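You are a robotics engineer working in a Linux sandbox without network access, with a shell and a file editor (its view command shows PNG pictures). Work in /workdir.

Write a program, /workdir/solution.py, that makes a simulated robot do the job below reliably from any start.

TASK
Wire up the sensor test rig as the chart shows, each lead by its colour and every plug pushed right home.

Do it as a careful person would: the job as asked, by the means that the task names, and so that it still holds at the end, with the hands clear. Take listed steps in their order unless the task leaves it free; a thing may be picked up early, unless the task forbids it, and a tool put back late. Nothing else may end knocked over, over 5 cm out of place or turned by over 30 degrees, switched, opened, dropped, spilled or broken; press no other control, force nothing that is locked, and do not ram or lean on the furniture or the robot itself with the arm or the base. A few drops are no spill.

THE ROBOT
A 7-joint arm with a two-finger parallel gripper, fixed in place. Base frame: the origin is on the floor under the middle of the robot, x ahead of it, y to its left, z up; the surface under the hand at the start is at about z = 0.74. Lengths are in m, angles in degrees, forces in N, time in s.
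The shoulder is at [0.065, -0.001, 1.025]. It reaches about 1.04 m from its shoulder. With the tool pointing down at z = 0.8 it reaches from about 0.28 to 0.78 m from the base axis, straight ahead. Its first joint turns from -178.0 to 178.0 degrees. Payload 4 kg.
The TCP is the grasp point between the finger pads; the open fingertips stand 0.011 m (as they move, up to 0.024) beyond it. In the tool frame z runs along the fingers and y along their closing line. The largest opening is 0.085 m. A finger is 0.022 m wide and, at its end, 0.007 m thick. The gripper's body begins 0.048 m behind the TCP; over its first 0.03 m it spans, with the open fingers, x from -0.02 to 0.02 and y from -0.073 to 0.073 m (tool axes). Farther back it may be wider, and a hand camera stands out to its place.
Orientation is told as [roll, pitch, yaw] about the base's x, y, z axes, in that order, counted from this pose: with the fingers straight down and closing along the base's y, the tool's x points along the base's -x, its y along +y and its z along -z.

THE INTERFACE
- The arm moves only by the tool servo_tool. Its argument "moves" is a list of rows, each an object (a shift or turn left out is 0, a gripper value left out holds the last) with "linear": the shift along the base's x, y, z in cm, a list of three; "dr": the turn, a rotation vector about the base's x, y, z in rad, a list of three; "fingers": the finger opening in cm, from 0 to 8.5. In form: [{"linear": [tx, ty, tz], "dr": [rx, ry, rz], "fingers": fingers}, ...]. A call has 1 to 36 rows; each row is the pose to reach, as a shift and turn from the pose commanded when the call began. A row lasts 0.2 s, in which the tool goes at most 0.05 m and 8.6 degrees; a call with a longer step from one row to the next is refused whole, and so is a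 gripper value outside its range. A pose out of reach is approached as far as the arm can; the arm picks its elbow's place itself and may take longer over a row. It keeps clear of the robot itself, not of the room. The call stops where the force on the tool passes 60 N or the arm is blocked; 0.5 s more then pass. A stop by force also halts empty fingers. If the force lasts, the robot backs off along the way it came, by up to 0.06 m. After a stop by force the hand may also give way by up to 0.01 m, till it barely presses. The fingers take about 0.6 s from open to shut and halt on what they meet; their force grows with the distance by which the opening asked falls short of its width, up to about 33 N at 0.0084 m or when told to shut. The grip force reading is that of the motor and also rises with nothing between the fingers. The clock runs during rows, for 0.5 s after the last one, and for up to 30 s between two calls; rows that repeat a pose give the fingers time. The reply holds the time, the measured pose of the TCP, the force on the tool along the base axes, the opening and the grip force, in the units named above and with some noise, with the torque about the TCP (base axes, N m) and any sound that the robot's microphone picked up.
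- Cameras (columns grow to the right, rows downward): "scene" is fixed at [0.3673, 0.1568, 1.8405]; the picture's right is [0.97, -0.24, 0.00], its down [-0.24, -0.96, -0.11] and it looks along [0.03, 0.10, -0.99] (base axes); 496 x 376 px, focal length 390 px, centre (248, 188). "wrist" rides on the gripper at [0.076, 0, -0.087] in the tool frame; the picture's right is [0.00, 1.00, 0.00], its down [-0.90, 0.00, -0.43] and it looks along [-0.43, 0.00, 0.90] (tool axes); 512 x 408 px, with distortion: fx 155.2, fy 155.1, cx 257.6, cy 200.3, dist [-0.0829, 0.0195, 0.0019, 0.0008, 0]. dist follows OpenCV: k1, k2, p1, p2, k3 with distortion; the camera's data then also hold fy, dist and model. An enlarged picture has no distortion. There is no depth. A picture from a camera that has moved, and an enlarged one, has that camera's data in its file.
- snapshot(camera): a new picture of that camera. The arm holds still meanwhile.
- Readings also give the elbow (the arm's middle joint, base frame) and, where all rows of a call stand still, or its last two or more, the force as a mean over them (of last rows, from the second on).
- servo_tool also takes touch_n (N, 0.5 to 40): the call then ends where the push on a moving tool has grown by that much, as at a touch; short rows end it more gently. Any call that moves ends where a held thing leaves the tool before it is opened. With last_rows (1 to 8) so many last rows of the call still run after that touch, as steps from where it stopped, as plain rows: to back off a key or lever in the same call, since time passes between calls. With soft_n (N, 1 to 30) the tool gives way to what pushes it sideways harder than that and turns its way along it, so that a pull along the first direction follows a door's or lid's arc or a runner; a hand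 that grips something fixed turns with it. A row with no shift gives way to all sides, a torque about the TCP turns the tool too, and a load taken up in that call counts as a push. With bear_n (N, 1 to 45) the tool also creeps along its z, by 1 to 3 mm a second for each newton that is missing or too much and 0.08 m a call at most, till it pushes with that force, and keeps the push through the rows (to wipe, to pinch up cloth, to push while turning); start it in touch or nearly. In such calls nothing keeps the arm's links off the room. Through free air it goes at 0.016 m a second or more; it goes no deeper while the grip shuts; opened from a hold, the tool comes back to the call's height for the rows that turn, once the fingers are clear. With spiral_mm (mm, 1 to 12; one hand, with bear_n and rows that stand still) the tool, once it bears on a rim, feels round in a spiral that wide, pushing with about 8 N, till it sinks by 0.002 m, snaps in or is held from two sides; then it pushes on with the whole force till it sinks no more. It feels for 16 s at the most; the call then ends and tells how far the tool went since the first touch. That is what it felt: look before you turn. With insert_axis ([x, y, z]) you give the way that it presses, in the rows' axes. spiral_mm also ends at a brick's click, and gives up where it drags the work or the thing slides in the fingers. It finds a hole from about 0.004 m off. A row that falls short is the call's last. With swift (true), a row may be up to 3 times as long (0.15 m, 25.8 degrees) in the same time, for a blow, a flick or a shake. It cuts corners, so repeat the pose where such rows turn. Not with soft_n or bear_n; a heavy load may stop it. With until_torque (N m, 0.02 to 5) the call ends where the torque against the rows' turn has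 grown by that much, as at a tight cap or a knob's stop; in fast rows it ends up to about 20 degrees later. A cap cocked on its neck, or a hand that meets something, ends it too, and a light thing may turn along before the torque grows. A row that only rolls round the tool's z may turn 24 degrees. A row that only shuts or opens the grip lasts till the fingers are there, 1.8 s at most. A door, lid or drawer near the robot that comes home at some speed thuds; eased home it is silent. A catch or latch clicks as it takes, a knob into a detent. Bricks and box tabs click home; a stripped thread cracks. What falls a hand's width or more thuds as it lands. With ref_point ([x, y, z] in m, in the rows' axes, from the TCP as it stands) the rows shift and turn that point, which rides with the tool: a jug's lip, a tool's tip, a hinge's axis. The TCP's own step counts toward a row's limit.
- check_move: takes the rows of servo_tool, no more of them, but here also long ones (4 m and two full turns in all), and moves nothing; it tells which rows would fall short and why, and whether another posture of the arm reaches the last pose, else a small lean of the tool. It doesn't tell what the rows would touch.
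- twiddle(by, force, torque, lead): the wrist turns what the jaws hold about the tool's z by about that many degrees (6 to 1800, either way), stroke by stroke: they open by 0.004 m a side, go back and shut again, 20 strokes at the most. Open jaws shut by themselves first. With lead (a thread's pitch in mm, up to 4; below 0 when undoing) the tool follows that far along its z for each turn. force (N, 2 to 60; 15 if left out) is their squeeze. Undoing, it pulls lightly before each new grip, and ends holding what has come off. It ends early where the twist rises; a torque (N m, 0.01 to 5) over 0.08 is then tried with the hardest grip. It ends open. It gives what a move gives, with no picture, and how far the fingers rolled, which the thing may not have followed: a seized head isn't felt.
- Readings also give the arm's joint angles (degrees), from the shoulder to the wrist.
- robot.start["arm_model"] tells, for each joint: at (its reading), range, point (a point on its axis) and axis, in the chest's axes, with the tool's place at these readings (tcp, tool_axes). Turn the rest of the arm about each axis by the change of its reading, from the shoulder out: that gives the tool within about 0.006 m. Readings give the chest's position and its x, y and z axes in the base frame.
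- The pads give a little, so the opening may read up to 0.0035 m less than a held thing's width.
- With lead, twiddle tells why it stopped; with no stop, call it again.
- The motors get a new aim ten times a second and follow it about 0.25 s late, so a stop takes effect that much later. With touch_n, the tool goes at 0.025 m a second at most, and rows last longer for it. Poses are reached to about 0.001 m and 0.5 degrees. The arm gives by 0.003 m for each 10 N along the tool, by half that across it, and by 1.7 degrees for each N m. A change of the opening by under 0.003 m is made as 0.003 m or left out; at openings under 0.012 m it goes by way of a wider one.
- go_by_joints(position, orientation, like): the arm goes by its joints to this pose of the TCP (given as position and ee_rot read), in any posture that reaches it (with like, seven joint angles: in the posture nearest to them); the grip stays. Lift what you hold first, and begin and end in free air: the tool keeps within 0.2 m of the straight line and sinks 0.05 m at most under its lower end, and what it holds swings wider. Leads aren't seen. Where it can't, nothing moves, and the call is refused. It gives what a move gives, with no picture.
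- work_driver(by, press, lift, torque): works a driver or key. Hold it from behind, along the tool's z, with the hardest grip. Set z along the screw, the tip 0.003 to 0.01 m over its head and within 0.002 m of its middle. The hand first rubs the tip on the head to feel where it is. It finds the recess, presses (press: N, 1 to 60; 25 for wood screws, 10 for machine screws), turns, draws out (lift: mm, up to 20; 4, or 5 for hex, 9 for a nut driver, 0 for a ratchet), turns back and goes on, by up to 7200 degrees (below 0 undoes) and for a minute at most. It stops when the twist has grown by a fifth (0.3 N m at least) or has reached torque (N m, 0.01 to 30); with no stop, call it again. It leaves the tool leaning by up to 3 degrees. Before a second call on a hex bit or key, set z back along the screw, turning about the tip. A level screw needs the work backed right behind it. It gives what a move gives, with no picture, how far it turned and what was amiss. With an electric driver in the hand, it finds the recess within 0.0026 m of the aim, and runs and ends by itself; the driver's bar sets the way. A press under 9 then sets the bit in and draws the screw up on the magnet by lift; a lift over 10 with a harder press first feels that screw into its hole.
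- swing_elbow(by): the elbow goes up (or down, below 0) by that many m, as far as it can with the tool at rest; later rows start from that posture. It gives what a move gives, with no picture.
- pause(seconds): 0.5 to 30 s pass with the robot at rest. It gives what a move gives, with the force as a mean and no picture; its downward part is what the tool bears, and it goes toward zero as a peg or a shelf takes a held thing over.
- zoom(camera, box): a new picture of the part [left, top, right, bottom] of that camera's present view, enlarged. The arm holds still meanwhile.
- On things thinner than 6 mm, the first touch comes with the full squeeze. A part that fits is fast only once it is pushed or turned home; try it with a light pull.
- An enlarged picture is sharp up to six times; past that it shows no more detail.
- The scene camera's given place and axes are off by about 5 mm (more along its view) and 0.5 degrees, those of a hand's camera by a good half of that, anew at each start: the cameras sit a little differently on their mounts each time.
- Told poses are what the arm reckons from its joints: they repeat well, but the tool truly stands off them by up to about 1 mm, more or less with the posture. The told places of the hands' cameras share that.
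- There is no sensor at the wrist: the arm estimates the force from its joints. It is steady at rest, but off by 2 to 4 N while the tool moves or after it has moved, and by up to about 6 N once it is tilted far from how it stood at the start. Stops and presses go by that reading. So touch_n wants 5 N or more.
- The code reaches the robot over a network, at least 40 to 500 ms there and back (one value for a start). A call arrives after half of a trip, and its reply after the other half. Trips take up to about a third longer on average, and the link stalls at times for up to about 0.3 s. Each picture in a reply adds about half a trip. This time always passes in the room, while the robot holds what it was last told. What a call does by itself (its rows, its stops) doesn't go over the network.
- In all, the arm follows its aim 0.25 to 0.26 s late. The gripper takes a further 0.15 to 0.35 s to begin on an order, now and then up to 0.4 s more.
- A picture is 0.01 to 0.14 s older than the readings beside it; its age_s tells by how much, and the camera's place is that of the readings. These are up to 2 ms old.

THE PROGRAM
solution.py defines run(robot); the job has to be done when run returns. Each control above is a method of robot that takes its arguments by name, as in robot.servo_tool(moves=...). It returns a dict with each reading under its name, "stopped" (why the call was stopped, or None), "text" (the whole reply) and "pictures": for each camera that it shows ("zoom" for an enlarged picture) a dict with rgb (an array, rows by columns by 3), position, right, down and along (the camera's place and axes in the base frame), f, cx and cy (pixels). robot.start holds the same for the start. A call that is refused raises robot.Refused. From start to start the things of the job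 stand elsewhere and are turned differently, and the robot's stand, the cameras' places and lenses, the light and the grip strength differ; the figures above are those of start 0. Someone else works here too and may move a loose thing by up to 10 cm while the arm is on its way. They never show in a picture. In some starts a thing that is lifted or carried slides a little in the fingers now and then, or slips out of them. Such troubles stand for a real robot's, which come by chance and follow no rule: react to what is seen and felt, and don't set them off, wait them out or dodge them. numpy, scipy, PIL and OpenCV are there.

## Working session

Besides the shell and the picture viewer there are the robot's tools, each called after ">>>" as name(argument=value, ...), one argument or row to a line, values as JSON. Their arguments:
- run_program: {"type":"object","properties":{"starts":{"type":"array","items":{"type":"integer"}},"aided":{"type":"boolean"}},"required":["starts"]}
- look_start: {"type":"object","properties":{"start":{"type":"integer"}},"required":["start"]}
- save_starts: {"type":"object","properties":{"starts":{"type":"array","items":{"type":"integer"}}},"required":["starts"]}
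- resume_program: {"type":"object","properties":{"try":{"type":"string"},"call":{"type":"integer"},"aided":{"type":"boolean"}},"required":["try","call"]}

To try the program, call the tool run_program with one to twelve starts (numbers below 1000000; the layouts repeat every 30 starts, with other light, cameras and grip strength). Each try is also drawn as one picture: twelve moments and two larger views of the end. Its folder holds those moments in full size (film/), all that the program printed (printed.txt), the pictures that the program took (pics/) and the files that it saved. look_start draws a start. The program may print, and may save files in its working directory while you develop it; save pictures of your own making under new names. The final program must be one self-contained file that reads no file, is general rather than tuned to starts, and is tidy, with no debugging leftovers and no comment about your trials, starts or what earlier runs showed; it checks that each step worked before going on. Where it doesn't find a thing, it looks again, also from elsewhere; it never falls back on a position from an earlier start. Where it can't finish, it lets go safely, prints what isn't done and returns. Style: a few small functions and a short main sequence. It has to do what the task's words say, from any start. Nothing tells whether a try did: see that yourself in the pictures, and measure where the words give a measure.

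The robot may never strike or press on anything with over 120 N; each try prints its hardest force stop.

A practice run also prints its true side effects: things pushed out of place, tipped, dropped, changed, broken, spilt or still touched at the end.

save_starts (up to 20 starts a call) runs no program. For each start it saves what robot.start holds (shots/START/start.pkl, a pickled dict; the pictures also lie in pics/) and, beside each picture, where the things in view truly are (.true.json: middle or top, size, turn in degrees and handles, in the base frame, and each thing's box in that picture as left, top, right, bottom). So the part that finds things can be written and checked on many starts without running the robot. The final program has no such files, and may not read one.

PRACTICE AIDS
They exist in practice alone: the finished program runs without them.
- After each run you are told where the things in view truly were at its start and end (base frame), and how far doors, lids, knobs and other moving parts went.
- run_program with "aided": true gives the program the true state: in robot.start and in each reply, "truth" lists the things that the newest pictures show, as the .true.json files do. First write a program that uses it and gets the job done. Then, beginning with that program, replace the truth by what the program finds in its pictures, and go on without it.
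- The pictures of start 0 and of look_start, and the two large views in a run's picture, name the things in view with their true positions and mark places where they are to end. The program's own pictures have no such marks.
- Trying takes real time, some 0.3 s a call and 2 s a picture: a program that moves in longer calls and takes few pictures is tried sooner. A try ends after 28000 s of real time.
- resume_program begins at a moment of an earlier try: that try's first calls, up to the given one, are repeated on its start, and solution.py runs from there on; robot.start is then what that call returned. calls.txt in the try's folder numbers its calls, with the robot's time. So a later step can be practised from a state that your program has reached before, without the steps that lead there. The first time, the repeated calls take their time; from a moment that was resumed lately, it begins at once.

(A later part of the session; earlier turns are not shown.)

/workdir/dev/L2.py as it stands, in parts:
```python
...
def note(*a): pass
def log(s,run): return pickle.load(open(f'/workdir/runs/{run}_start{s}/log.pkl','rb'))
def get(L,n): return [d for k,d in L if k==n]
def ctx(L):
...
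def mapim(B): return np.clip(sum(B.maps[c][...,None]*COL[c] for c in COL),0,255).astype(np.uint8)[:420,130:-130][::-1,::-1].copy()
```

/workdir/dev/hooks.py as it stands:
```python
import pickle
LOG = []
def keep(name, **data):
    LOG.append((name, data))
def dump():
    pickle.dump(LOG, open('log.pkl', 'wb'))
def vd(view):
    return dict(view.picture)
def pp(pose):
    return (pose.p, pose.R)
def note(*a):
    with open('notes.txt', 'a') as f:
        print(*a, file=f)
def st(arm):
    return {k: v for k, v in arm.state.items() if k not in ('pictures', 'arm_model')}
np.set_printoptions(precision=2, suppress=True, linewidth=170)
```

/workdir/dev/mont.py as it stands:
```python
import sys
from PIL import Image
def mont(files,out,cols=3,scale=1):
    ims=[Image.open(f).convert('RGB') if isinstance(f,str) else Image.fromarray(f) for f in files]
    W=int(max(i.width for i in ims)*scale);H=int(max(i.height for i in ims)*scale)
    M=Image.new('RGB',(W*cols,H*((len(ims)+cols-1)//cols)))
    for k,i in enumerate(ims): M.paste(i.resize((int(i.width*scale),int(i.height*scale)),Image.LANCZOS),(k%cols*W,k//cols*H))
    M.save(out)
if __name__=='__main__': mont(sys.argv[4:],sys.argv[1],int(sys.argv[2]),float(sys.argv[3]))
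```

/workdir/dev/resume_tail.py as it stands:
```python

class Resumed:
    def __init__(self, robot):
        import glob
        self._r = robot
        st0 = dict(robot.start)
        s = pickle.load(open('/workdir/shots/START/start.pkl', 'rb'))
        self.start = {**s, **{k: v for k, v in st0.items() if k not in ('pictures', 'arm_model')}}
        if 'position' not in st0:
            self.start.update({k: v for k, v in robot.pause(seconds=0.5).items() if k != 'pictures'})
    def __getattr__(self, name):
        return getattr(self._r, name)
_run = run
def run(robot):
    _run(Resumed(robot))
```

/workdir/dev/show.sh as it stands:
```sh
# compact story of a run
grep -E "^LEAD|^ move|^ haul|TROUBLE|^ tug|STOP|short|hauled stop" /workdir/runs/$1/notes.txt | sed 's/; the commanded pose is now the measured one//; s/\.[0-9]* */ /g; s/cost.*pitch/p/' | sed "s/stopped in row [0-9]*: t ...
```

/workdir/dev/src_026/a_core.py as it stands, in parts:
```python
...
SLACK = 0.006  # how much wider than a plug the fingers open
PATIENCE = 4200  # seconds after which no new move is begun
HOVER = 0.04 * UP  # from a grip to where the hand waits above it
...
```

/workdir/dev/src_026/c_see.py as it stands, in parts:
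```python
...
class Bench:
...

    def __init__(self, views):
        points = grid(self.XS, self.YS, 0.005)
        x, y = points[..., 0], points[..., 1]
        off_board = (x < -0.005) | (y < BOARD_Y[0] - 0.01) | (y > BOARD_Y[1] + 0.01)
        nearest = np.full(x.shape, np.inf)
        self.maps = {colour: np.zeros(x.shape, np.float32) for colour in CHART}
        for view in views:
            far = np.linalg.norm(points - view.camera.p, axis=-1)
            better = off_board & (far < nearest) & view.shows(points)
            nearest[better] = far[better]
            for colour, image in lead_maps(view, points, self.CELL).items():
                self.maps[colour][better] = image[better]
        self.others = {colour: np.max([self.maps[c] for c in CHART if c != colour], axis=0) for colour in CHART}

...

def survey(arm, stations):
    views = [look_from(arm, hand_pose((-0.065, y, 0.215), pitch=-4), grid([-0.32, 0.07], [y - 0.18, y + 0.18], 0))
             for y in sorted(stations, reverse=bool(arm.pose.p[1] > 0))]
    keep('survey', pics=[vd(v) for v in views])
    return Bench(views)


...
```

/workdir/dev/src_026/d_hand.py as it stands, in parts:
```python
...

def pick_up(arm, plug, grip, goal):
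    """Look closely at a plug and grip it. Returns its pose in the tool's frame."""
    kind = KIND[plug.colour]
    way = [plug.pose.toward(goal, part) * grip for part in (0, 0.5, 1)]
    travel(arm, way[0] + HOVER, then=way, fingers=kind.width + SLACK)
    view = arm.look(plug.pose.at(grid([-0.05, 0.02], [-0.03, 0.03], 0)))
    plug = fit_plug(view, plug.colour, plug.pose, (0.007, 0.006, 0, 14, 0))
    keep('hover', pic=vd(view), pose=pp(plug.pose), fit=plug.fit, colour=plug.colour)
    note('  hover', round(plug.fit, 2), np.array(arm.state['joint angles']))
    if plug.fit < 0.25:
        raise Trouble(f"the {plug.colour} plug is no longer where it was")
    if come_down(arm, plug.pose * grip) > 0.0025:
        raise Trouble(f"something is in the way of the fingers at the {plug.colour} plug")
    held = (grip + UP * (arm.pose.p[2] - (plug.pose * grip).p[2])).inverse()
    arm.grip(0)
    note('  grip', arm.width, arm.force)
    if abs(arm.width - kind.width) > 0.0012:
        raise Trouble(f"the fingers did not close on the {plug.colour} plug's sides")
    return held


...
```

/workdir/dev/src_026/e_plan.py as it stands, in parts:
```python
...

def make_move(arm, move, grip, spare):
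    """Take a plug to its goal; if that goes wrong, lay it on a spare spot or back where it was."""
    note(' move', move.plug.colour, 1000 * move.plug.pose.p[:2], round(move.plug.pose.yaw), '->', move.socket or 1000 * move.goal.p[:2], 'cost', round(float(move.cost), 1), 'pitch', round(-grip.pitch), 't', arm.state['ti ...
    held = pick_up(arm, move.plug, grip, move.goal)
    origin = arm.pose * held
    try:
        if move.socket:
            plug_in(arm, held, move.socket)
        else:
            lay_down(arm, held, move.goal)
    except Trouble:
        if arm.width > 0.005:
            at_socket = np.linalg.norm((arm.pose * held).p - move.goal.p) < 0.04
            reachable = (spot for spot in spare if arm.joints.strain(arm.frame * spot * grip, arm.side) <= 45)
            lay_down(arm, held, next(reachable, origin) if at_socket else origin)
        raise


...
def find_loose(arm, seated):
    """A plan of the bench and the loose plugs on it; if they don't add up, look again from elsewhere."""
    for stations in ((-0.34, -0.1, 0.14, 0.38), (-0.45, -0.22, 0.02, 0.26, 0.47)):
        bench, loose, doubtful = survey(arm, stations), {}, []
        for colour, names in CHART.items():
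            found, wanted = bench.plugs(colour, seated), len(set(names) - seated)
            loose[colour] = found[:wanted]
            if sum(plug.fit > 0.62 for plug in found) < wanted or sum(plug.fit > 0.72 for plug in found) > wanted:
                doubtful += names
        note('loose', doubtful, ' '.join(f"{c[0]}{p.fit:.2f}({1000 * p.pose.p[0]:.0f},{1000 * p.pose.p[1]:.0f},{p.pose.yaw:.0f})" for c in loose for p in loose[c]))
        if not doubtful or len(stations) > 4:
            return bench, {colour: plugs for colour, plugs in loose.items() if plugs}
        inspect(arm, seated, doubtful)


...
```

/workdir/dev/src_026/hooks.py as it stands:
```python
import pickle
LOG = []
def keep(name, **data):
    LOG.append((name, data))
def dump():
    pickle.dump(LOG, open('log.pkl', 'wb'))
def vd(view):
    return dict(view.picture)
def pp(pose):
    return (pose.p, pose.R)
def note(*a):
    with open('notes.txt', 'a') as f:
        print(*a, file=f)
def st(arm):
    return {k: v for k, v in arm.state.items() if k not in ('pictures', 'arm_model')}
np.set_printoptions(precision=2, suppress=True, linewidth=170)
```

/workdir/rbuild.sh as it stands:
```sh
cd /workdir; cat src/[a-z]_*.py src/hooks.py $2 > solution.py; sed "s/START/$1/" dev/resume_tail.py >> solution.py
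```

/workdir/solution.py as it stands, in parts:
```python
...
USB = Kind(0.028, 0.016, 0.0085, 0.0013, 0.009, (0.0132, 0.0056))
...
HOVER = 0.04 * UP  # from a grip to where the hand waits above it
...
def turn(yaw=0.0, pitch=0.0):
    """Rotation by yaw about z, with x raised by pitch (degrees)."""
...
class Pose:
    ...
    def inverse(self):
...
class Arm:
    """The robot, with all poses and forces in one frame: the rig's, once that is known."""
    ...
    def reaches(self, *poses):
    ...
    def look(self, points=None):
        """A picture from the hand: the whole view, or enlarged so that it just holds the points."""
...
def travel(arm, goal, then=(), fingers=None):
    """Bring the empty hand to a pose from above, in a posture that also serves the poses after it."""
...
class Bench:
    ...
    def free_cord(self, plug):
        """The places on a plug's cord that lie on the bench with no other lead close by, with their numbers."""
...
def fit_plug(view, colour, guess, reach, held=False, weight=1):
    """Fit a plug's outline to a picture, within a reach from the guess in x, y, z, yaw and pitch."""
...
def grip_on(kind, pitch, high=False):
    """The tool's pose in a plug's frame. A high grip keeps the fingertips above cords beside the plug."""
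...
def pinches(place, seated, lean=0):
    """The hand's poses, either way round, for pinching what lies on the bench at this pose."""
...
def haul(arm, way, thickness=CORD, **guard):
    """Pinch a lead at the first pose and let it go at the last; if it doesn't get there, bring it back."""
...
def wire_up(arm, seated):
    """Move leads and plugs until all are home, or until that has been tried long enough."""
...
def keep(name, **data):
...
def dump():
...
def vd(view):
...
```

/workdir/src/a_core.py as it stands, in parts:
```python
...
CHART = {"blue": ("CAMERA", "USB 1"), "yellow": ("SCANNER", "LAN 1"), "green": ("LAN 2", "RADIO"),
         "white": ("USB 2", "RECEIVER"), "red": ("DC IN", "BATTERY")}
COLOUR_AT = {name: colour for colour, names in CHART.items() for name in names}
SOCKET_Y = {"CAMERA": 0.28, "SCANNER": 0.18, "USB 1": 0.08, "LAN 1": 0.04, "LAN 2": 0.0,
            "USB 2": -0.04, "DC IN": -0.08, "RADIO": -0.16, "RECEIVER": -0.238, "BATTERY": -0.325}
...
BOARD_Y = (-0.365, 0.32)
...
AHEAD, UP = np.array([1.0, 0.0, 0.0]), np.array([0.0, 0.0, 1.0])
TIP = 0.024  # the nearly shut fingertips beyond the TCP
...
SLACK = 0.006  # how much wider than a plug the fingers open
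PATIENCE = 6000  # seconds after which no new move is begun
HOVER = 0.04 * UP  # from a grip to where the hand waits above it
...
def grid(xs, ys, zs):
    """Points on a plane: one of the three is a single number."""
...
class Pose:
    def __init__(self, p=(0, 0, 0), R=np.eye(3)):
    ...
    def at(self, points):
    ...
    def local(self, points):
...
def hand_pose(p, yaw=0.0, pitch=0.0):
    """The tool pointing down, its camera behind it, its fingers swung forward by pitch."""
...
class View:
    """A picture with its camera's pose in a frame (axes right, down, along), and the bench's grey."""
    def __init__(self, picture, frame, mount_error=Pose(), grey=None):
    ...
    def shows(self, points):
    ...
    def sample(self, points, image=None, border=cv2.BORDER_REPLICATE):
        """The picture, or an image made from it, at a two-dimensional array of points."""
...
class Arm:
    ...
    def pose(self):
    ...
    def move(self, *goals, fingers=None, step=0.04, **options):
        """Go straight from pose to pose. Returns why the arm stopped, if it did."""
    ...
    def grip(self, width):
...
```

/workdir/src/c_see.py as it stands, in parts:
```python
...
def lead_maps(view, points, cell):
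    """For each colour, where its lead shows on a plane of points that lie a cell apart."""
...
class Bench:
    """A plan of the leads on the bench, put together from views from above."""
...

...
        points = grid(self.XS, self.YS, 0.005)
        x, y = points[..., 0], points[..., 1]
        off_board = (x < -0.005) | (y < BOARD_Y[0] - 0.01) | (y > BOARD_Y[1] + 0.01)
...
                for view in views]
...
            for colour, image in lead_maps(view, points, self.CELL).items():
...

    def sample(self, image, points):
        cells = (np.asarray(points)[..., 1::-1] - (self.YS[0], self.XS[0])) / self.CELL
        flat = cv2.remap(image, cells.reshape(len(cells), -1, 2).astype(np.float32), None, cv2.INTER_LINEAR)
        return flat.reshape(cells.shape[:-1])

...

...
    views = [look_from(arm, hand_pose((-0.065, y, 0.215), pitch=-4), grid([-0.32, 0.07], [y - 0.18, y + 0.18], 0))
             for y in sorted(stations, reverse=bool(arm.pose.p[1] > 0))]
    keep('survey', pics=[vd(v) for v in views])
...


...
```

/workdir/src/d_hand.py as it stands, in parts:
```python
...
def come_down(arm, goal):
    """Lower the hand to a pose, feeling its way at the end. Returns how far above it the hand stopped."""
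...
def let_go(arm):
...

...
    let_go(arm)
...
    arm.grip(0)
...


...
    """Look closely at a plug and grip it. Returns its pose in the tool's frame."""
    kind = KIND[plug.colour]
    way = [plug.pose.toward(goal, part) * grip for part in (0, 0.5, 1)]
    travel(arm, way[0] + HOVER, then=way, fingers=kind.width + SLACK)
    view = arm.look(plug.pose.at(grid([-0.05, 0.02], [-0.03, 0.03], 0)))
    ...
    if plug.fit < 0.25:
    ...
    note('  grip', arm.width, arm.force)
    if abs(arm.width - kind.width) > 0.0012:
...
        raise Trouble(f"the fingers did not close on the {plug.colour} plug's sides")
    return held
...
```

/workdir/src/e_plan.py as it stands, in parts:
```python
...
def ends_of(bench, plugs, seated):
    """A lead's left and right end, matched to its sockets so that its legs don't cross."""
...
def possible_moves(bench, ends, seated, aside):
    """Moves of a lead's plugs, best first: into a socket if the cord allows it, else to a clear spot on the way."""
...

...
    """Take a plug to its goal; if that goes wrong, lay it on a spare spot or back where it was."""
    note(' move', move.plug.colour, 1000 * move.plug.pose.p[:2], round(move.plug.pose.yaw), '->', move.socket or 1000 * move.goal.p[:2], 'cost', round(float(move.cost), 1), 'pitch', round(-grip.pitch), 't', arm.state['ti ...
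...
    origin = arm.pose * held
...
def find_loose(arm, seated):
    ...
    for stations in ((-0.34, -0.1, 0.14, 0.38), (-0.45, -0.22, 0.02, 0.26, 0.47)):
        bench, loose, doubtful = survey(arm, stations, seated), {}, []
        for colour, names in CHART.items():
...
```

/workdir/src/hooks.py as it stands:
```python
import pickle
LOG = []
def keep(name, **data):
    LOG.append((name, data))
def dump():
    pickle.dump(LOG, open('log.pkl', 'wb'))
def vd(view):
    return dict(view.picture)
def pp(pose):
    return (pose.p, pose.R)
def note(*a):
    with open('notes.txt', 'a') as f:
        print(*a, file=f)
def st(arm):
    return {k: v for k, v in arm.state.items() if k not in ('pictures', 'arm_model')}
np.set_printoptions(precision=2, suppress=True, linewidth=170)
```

```bash
cd /workdir; cp -r src /workdir/dev/src_026; python - <<'E'
def sub(p,pairs):
    s=open(p).read()
    for a,b in pairs:
        assert s.count(a)==1,(p,a,s.count(a))
        s=s.replace(a,b)
    open(p,'w').write(s)
s=open('src/c_see.py').read()
sub('src/c_see.py',[
(s[s.index('    def __init__(self, views):'):s.index('    def sample(self, image, points):')],
'''    def __init__(self, views, seated):
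        points = grid(self.XS, self.YS, 0.005)
        x, y = points[..., 0], points[..., 1]
        off_board = (x < -0.005) | (y < BOARD_Y[0] - 0.01) | (y > BOARD_Y[1] + 0.01)
        fars = [np.where(off_board & view.shows(points), np.linalg.norm(points - view.camera.p, axis=-1), np.inf)
                for view in views]
        nearest = np.minimum(np.min(fars, axis=0), 9)
        self.maps, wide = ({colour: np.zeros(x.shape, np.float32) for colour in CHART} for _ in range(2))
        for view, far in zip(views, fars):
            for colour, image in lead_maps(view, points, self.CELL).items():
                self.maps[colour] = np.where(far == nearest, image, self.maps[colour])
                wide[colour] = np.maximum(wide[colour], image * (far < nearest + 0.012))
        for name in seated:  # a hanging cord shows out of its place, and may be lost where two views meet
            wide[COLOUR_AT[name]][(x > -0.085) & (x < 0) & (abs(y - SOCKET_Y[name]) < 0.0025)] = 1
        self.others = {colour: np.max([wide[c] for c in CHART if c != colour], axis=0) for colour in CHART}

'''),
('def survey(arm, stations):','def survey(arm, stations, seated):'),
('return Bench(views)','return Bench(views, seated)')])
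sub('src/e_plan.py',[
('survey(arm, stations), {}','survey(arm, stations, seated), {}'),
('def make_move(arm, move, grip, spare):','def make_move(arm, move, grip, spare, misses):'),
('held = pick_up(arm, move.plug, grip, move.goal)','held = pick_up(arm, move.plug, grip, move.goal, (-1) ** misses)'),
('            make_move(arm, move, grip, spare)','            make_move(arm, move, grip, spare, misses)')])
sub('src/d_hand.py',[
('''def pick_up(arm, plug, grip, goal):
''','''def roll_flat(arm, plug, kind, sense):
    """Press on a plug that stands on its side, and roll it over to the left (sense 1) or right (-1)."""
    top = hand_pose((*plug.at(-0.014 * AHEAD)[:2], kind.width + TIP), plug.yaw)
    let_go(arm)
    arm.move(top + 0.025 * UP)
    arm.grip(0)
    come_down(arm, top + -0.001 * UP)
    arm.move(arm.pose + sense * (kind.width + 0.006) * plug.R[:, 1], step=0.001, bear_n=6)
    note('  rolled', sense, arm.state['stopped'], 1000 * top.local(arm.pose.p), arm.force)
    arm.move(arm.pose + 0.02 * UP)


def pick_up(arm, plug, grip, goal, sense):
'''),
('''    if abs(arm.width - kind.width) > 0.0012:
''','''    if abs(arm.width - kind.width) > 0.0012:
        if abs(arm.width - kind.height) < 0.0012:
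            roll_flat(arm, arm.pose * held, kind, sense)
''')])
sub('src/a_core.py',[('PATIENCE = 4200','PATIENCE = 6000')])
E
python - <<'E'
exec(open('/workdir/dev/L2.py').read())
L=log(40,'026'); rig,me,grey=ctx(L); S=get(L,'survey'); ims=[]
for k,seated in ((0,set()),(11,{'DC IN','BATTERY','USB 2','RECEIVER'})):
    t=time.time(); B=Bench([View(p,rig,me,grey) for p in S[k]['pics']],seated); print(time.time()-t,B.maps['green'].dtype,B.others['green'].dtype)
    ims+=[mapim(B),np.dstack([(255*B.others['green']).astype(np.uint8)[:420,130:-130][::-1,::-1]]*3).copy()]
plugs=B.plugs('green',seated); ends=ends_of(B,plugs,seated)
for m in possible_moves(B,ends,seated,None)[:6]: print(round(m.cost,2),m.plug.pose.p,m.goal.p)
mont(ims,'/tmp/a.png',2,.7)
E
```

```text
0.8349134922027588 float32 float32
0.9158096313476562 float32 float32
-2.23 [-0.14 -0.45  0.01] [-0.05 -0.27  0.01]
-2.15 [-0.14 -0.45  0.01] [-0.05 -0.28  0.01]
-1.55 [-0.14 -0.45  0.01] [-0.17 -0.23  0.01]
-1.51 [-0.14 -0.45  0.01] [-0.05 -0.36  0.01]
-1.47 [-0.14 -0.45  0.01] [-0.17 -0.24  0.01]
-1.43 [-0.14 -0.45  0.01] [-0.1  -0.32  0.01]
```

View /tmp/a.png

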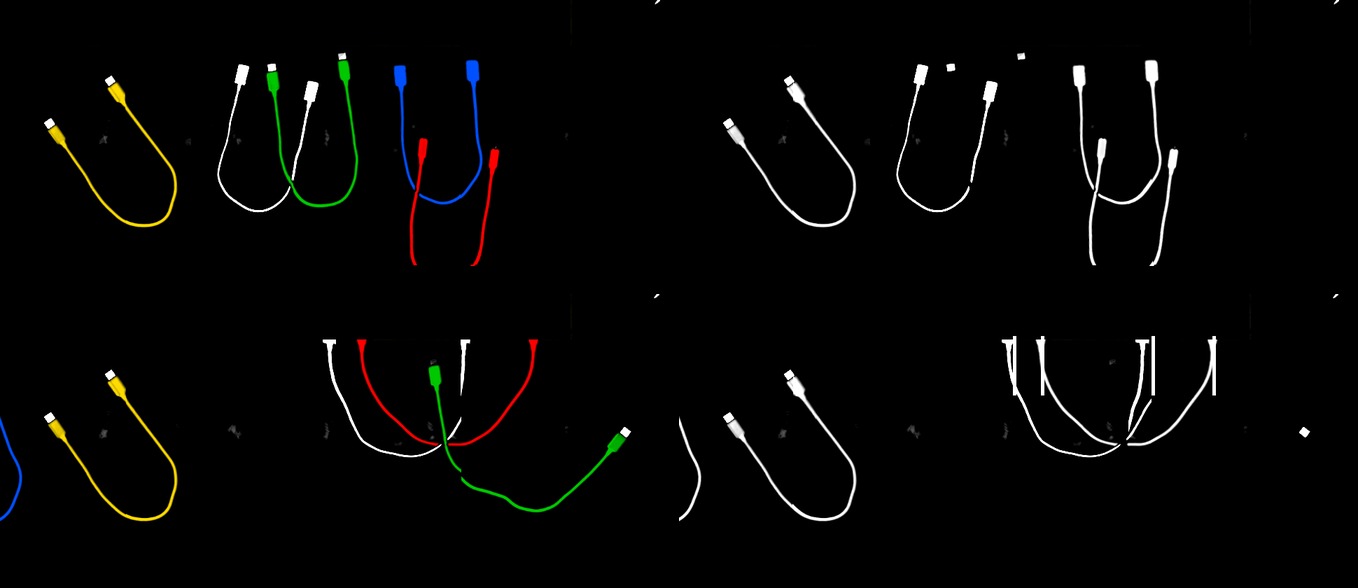

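>>> save_starts(
  starts=[40],
)

```text
shots/40: start.pkl, pics/000_scene.true.json, pics/000_wrist.true.json
```

```bash
cd /workdir; python - <<'E'
exec(open('/workdir/dev/L2.py').read())
r=get(log(40,'026'),'rig')[0]
open('/workdir/dev/exp_roll.py','w').write(f'''
PATIENCE = 2950
def find_rig(arm):
    arm.frame = Pose({r['p'].tolist()}, np.array({r['R'].tolist()})); arm.mount_error = Pose({r['me'].tolist()}); arm.grey = np.float32({r['grey'].tolist()})
    keep('rig', p=arm.frame.p, R=arm.frame.R, me=arm.mount_error.p, grey=arm.grey)
    return True
def run(robot):
    arm = Arm(robot); find_rig(arm); seated = set(SOCKET_Y) - {{"RECEIVER"}}
    try:
        wire_up(arm, seated)
    finally:
        dump()
    print(sorted(set(SOCKET_Y) - seated))
''')
E
sh rbuild.sh 40 dev/exp_roll.py; python -m py_compile solution.py
```

```text
(no output)
```

>>> resume_program(
  try="026_start40",
  call=686,
  aided=true,
)

```text
start 40: the program ran to its end; ended at 3013 s after 268 calls; force stops 0; side effects: none; picture: runs/028_start40/film.png
truly, at the start (base frame, m): blue lead middle [0.376, -0.317, 0.743]; blue plug middle [0.486, -0.258, 0.744], turned -87.0 degrees; blue plug middle [0.492, -0.362, 0.744], turned -86.0 degrees; yellow lead middle [0.339, 0.126, 0.743]; yellow plug middle [0.403, 0.235, 0.746], turned -55.0 degrees; yellow plug middle [0.463, 0.15, 0.746], turned -55.0 degrees; green lead middle [0.373, -0.142, 0.744]; green plug middle [0.479, -0.075, 0.746], turned -82.0 degrees; green plug middle [0.495, -0.178, 0.746], turned -82.0 degrees; white lead middle [0.364, -0.056, 0.743]; white plug middle [0.486, -0.03, 0.744], turned -103.0 degrees; white plug middle [0.462, -0.132, 0.744], turned -103.0 degrees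; red lead middle [0.263, -0.325, 0.743]; red plug middle [0.383, -0.289, 0.746], turned -97.0 degrees; red plug middle [0.368, -0.392, 0.745], turned -98.0 degrees
truly, at the end (base frame, m): blue lead middle [0.417, 0.056, 0.764]; blue plug middle [0.521, 0.155, 0.782], turned -90.0 degrees; blue plug middle [0.521, -0.045, 0.782], turned -90.0 degrees; yellow lead middle [0.413, -0.012, 0.761]; yellow plug middle [0.524, 0.055, 0.782], turned -90.0 degrees; yellow plug middle [0.524, -0.085, 0.782], turned -90.0 degrees; green lead middle [0.418, -0.207, 0.767]; green plug middle [0.524, -0.125, 0.782], turned -90.0 degrees; green plug middle [0.524, -0.285, 0.782], turned -90.0 degrees; white lead middle [0.387, -0.103, 0.752]; white plug middle [0.521, -0.165, 0.782], turned -90.0 degrees; white plug middle [0.331, -0.204, 0.749], turned -82.0 degrees; red lead middle [0.425, -0.327, 0.76]; red plug middle [0.521, -0.205, 0.781], turned -89.0 degrees; red plug middle [0.521, -0.45, 0.782], turned -91.0 degrees
['RECEIVER']
```

```bash
cd /workdir; grep -vE "^(above|  seat)" runs/028_start40/notes.txt | sed 's/stopped in row [0-9]*: the force on the tool changed.*got/TOUCH/' | cut -c1-130 | head -60; python - <<'E'
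exec(open('/workdir/dev/L2.py').read())
L=log(40,'028'); H=get(L,'hover'); mont([d['pic']['rgb'] for d in H[:6]],'/tmp/b.png',3,1)
E
```

```text
loose [] w0.65(-76,-197,-25)
LEAD white False None
 move white [ -76.31 -196.92] -25 -> RECEIVER cost -9.8 pitch 15 t 2264.6
  hover 0.34 [ -40.2   35.1    3.   111.7  -18.5   19.7 -146.1]
  down None [ 0.33 -0.33  0.01] [1.  0.6 0.5]
  grip 0.0088 [-0.9 -1.3  0.5]
  down None [-0.15  0.15  1.34] [-1.6  2.2  3.5]
  rolled 1 None [-0.36 22.46  6.66] [2.3 1.7 2.3]
 TROUBLE the fingers did not close on the white plug's sides
loose ['USB 2', 'RECEIVER'] w0.60(-79,-199,-25)
loose [] w0.68(-79,-194,-25)
LEAD white False None
 move white [ -79.31 -193.92] -25 -> RECEIVER cost -9.8 pitch 15 t 2382.9
  hover 0.35 [ -40.4   34.8    3.1  112.5  -20.1   19.5 -143.9]
  down None [0.43 0.26 0.41] [-1.9  0.6  1.6]
  grip 0.0088 [-0.9  0.1  0.9]
  down None [-0.25  0.38  1.24] [-2.2 -0.1  5.5]
  rolled -1 None [ -0.57 -21.87   8.86] [0.3 1.3 2.2]
 TROUBLE the fingers did not close on the white plug's sides
loose [] w0.63(-78,-199,-25)
LEAD white False None
 move white [ -78.31 -198.92] -25 -> [ -45. -240.] cost -0.6 pitch 0 t 2462.7
  hover 0.31 [ -33.5   41.2   10.3   94.6  -10.    45.1 -156.7]
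  down None [-0.18  0.65  0.14] [-0.9  1.5  0.1]
  grip 0.0091 [-0.6  1.4 -0.4]
  down None [-0.44  0.42  0.74] [-2.   1.   4.8]
  rolled 1 None [ 0.17 22.45  6.86] [0.41 3.2  2.8 ]
 TROUBLE the fingers did not close on the white plug's sides
loose ['USB 2', 'RECEIVER'] w0.58(-82,-203,-30)
loose [] w0.66(-85,-197,-30)
LEAD white False None
 tug white [ -84.88 -197.  ] 0.004 0
 haul [-190.64 -117.72] -42 -> [-260.64  -78.32] -42 t 2598.8
  down None [-0.01 -0.25  0.74] [-1.4  1.9  2.8]
  cord 0.0029
  hauled None 0.0029 [-1.99  2.8   1.4 ] [-261.27  -77.83   26.34]
loose [] w0.64(-239,-118,-65)
LEAD white False None
 move white [-239.08 -117.69] -65 -> RECEIVER cost -9.8 pitch 5 t 2667.3
  hover 0.31 [  -9.7   30.5   45.4  133.8  -49.    27.2 -150.2]
  down None [0.06 0.24 0.27] [-0.5  2.1 -0.4]
  grip 0.0088 [ 0.7  1.8 -0.9]
  down None [0.64 0.31 1.14] [-1.3  2.1  1.6]
  rolled 1 None [-0.21 22.71  5.56] [-0.3  1.8  3.5]
 TROUBLE the fingers did not close on the white plug's sides
loose [] w0.65(-244,-121,-70)
LEAD white False None
 move white [-244.21 -121.16] -70 -> RECEIVER cost -9.8 pitch 5 t 2756.7
  hover 0.29 [  -6.4   32.4   51.2  134.1  -52.7   29.6 -150.8]
  down None [-0.6  -0.33  0.07] [-0.2  0.   1.2]
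  grip 0.0091 [-0.3 -0.2  1. ]
  down None [-0.17  0.79  0.84] [-0.19  4.    0.9 ]
  rolled -1 None [ -0.03 -21.4    5.96] [-1.   0.7  1.2]
 TROUBLE the fingers did not close on the white plug's sides
loose [] w0.64(-249,-123,-75)
LEAD white False None
 move white [-249.38 -122.52] -75 -> [ -45. -240.] cost -2.5 pitch 0 t 2845.4
  hover 0.21 [  -6.5   36.    56.9  129.8  -50.1   40.2 -155.2]
 TROUBLE the white plug is no longer where it was
loose [] w0.64(-249,-123,-75)
```

View /tmp/b.png

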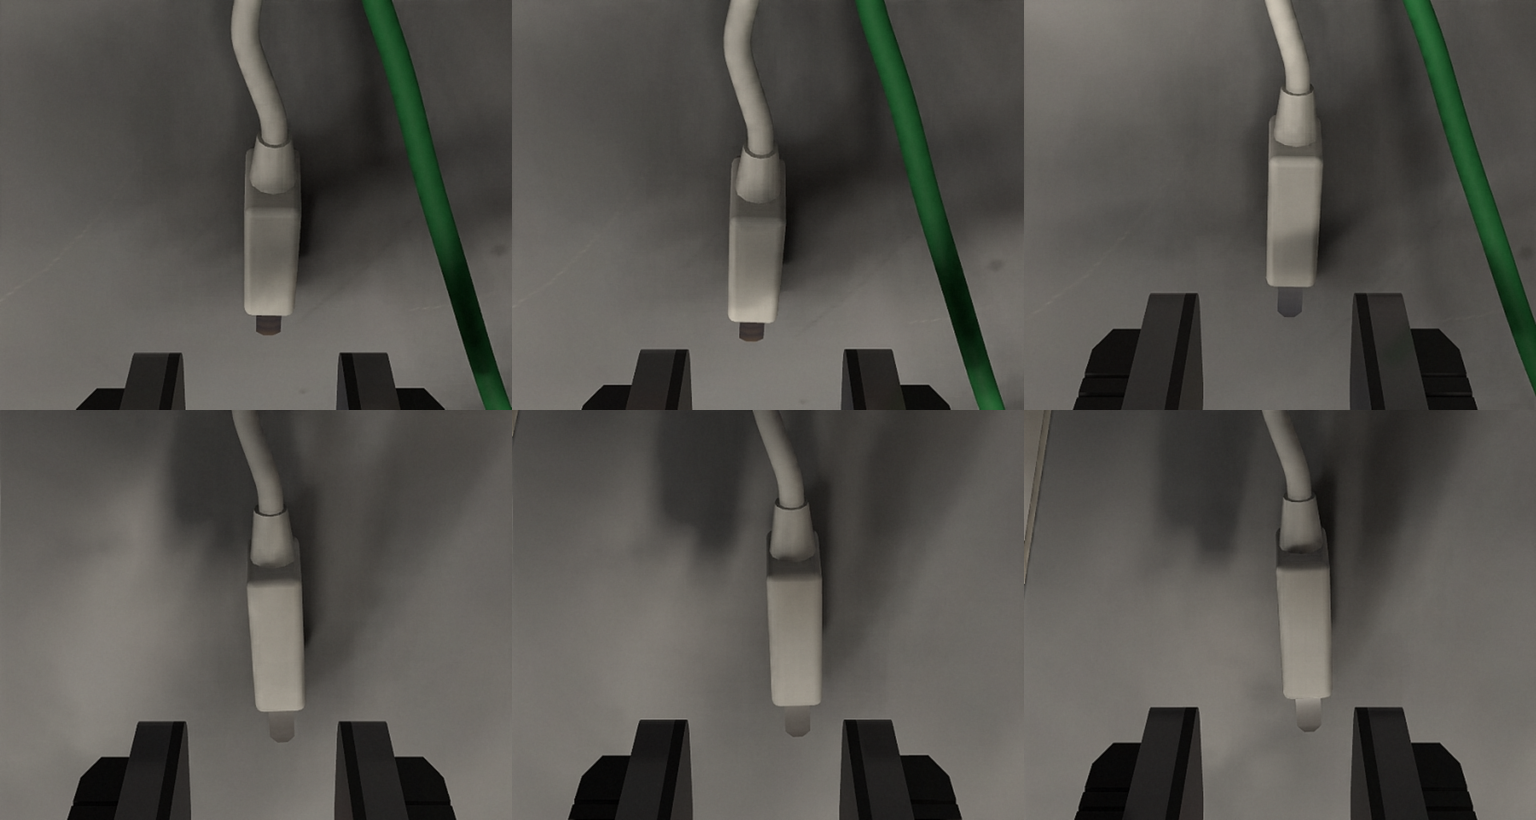

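```bash
cd /workdir; python - <<'E'
s=open('/workdir/dev/exp_roll.py').read()
s=s[:s.index('def run(robot)')]
s+='''
SEATED = set(SOCKET_Y) - {"RECEIVER"}
def see(arm):
    b = survey(arm, (-0.3, -0.1), SEATED); return b, b.plugs("white", SEATED)[0]
def grab(arm, plug, then=()):
    grip = grip_on(USB, 5)
    travel(arm, plug.pose * grip + HOVER, then=[plug.pose * grip, *[t * grip for t in then]], fingers=0.024)
    view = arm.look(plug.pose.at(grid([-0.09, 0.02], [-0.04, 0.04], 0)))
    p = fit_plug(view, "white", plug.pose, (0.007, 0.006, 0, 14, 0)); keep('hover', pic=vd(view))
    come_down(arm, p.pose * grip); arm.grip(0)
    note('GRAB', round(p.fit, 2), arm.width, 1000 * p.pose.p, round(p.pose.yaw), arm.state['time_s'])
    return grip.inverse()
def roll(a):
    return Rotation.from_euler("x", a, degrees=True).as_matrix()
def long_wipe(arm, bench, plug, held, sense):
    pose = arm.pose * held
    top = hand_pose((*pose.at((-0.014, -sense * 0.012, 0))[:2], 0.016 + TIP), pose.yaw + 90)
    if not arm.reaches(top): top = hand_pose(top.p, pose.yaw - 90)
    let_go(arm); travel(arm, top + HOVER, then=[top]); arm.grip(0)
    come_down(arm, top + -0.001 * UP)
    for k in range(4):
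        arm.move(arm.pose + sense * 0.0115 * pose.R[:, 1], step=0.001, bear_n=6)
        note('  wipe', round(1000 * (arm.pose.p[2] - TIP), 1), arm.force)
    arm.move(arm.pose + 0.03 * UP)
def stretch(arm, bench, plug, held, sense):
    start = arm.pose * held
    far = Pose((-0.2, -0.4, 0.05), turn(-112))
    spot = Pose((-0.1, -0.24, 0.016), turn(-40) @ roll(50 * sense))
    way = [start + 0.03 * UP, Pose((-0.13, -0.26, 0.05), turn(-60)), far, far * Pose(R=roll(50 * sense)), spot + 0.02 * UP, spot]
    for w in way:
        stop = arm.move(w * held.inverse(), step=0.02, touch_n=8)
        note('  way', stop and stop[:40], 1000 * ((arm.pose * held).p - w.p), arm.force, arm.width)
    arm.grip(0.018); keep('hover', pic=vd(arm.look(spot.at(grid([-0.09, 0.02], [-0.04, 0.04], 0)))))
    arm.move(arm.pose * Pose((0, 0, -0.05)), step=0.01)
def dangle(arm, bench, plug, held, sense):
    let_go(arm); bench, plug = see(arm)
    place = min(bench.free_cord(plug), key=lambda c: abs(c[0] - 9))[1]
    start = [h for h in pinches(place, SEATED) if arm.reaches(h)][0]
    side = sense * place.R[:, 1]
    way = [start, start + 0.06 * UP, start + 0.125 * UP, start + 0.10 * UP, start + 0.075 * UP + 0.02 * side, start + 0.035 * UP + 0.06 * side, start + 0.003 * UP + 0.075 * side]
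    haul(arm, way)
def run(robot):
    arm = Arm(robot); find_rig(arm)
    try:
        for trial, sense in TRIALS + [(None, 0)]:
            try:
                bench, plug = see(arm); held = grab(arm, plug, [Pose((-0.2, -0.4, 0.05), turn(-112))] if trial is stretch else [])
                if arm.width > 0.014 or trial is None: break
                note('TRIAL', trial.__name__, sense); trial(arm, bench, plug, held, sense)
            except Trouble as t:
                note('TROUBLE', t); let_go(arm)
        let_go(arm)
    finally:
        dump()
TRIALS = [(long_wipe, 1), (long_wipe, -1), (stretch, 1), (stretch, -1), (dangle, 1), (dangle, -1)]
'''
open('/workdir/dev/exp_roll2.py','w').write(s)
E
sh rbuild.sh 40 dev/exp_roll2.py; python -m py_compile solution.py
```

```text
(no output)
```

>>> resume_program(
  try="026_start40",
  call=686,
  aided=true,
)

```text
start 40: the program ran to its end; ended at 2571 s after 131 calls; force stops 0; side effects: none; picture: runs/029_start40/film.png
truly, at the start (base frame, m): blue lead middle [0.376, -0.317, 0.743]; blue plug middle [0.486, -0.258, 0.744], turned -87.0 degrees; blue plug middle [0.492, -0.362, 0.744], turned -86.0 degrees; yellow lead middle [0.339, 0.126, 0.743]; yellow plug middle [0.403, 0.235, 0.746], turned -55.0 degrees; yellow plug middle [0.463, 0.15, 0.746], turned -55.0 degrees; green lead middle [0.373, -0.142, 0.744]; green plug middle [0.479, -0.075, 0.746], turned -82.0 degrees; green plug middle [0.495, -0.178, 0.746], turned -82.0 degrees; white lead middle [0.364, -0.056, 0.743]; white plug middle [0.486, -0.03, 0.744], turned -103.0 degrees; white plug middle [0.462, -0.132, 0.744], turned -103.0 degrees; red lead middle [0.263, -0.325, 0.743]; red plug middle [0.383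, -0.289, 0.746], turned -97.0 degrees; red plug middle [0.368, -0.392, 0.745], turned -98.0 degrees
truly, at the end (base frame, m): blue lead middle [0.417, 0.056, 0.764]; yellow lead middle [0.413, -0.012, 0.761]; green lead middle [0.421, -0.212, 0.762]; green plug middle [0.524, -0.285, 0.781], turned -90.0 degrees; white lead middle [0.393, -0.204, 0.761]; white plug middle [0.521, -0.165, 0.782], turned -90.0 degrees; white plug middle [0.437, -0.331, 0.748], turned 1.0 degrees; red lead middle [0.425, -0.326, 0.76]; red plug middle [0.521, -0.205, 0.781], turned -89.0 degrees; red plug middle [0.521, -0.45, 0.782], turned -91.0 degrees
```

```bash
cd /workdir; r=$(ls runs | tail -1); echo $r; grep -vE "^(  down)" runs/$r/notes.txt | sed 's/stopped in row [0-9]*: the force on the tool changed.*got/TOUCH/' | cut -c1-120 | head -70; python - $r <<'E'
exec(open('/workdir/dev/L2.py').read())
L=log(40,sys.argv[1][:3]); H=get(L,'hover'); mont([d['pic']['rgb'] for d in H],'/tmp/b.png',5,.6)
E
```

```text
029_start40
GRAB 0.33 0.0091 [ -75.58 -198.93    4.25] -28 2231.1
TRIAL long_wipe 1
  wipe 16.1 [-5.2   0.41  6.7 ]
  wipe 16.4 [-5.1   0.81  5.6 ]
  wipe 12.9 [0.41 3.1  1.7 ]
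  wipe -0.2 [-4.61 -4.19  5.5 ]
GRAB 0.33 0.0088 [ -78.52 -203.36    4.25] -30 2274.4
TRIAL long_wipe -1
  wipe 16.2 [-2.9   1.41  5.6 ]
  wipe 16.0 [-4.2   2.41  8.2 ]
  wipe 12.9 [-5.4  -0.99  3.9 ]
  wipe -0.1 [2.31 6.3  6.8 ]
GRAB 0.33 0.0091 [ -79.33 -202.26    4.25] -28 2335.7
TRIAL stretch 1
  way None [0.5 0.3 0.1] [-1.   1.5  0.9] 0.0088
  way None [-1.21 -0.74 -0.38] [-1.1  1.1 -0.8] 0.0088
  way None [ 0.84  0.52 -0.25] [1.6 0.5 1.3] 0.0088
  way None [ 0.44 -0.14  0.78] [-0.2  0.3  2.6] 0.0088
  way None [-1.03  0.17 -0.26] [-3.9  -0.49  0.2 ] 0.0088
  way None [ 0.29  0.09 -0.73] [-4.   -0.09 -0.6 ] 0.0088
GRAB 0.35 0.0091 [ -99.01 -238.17    4.25] -33 2415.9
TRIAL stretch -1
  way None [ 0.23  0.08 -0.27] [-0.4  1.6  0.8] 0.0091
  way None [-0.71  0.55  0.86] [-0.6  2.4  1.2] 0.0091
  way None [ 0.62 -0.75 -0.64] [-1.79  2.8   0.2 ] 0.0091
  way None [-0.96  0.29 -1.4 ] [-1.7  0.1 -1.5] 0.0088
  way None [ 0.62  0.18 -0.37] [2.  1.5 3.9] 0.0088
  way None [-0.83  0.65  0.07] [-0.49  2.9   4.1 ] 0.0088
GRAB 0.34 0.0091 [-105.7  -245.81    4.25] -43 2474.6
TRIAL dangle 1
 haul [-173.6  -174.22] -59 -> [-109.31 -135.59] -59 t 2483.5
  cord 0.0029
  hauled None 0.0029 [-1.8 -0.9  4.9] [-108.38 -136.83   27.34]
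GRAB 0.49 0.016 [ -97.62 -220.11    4.25] -91 2568.1
```

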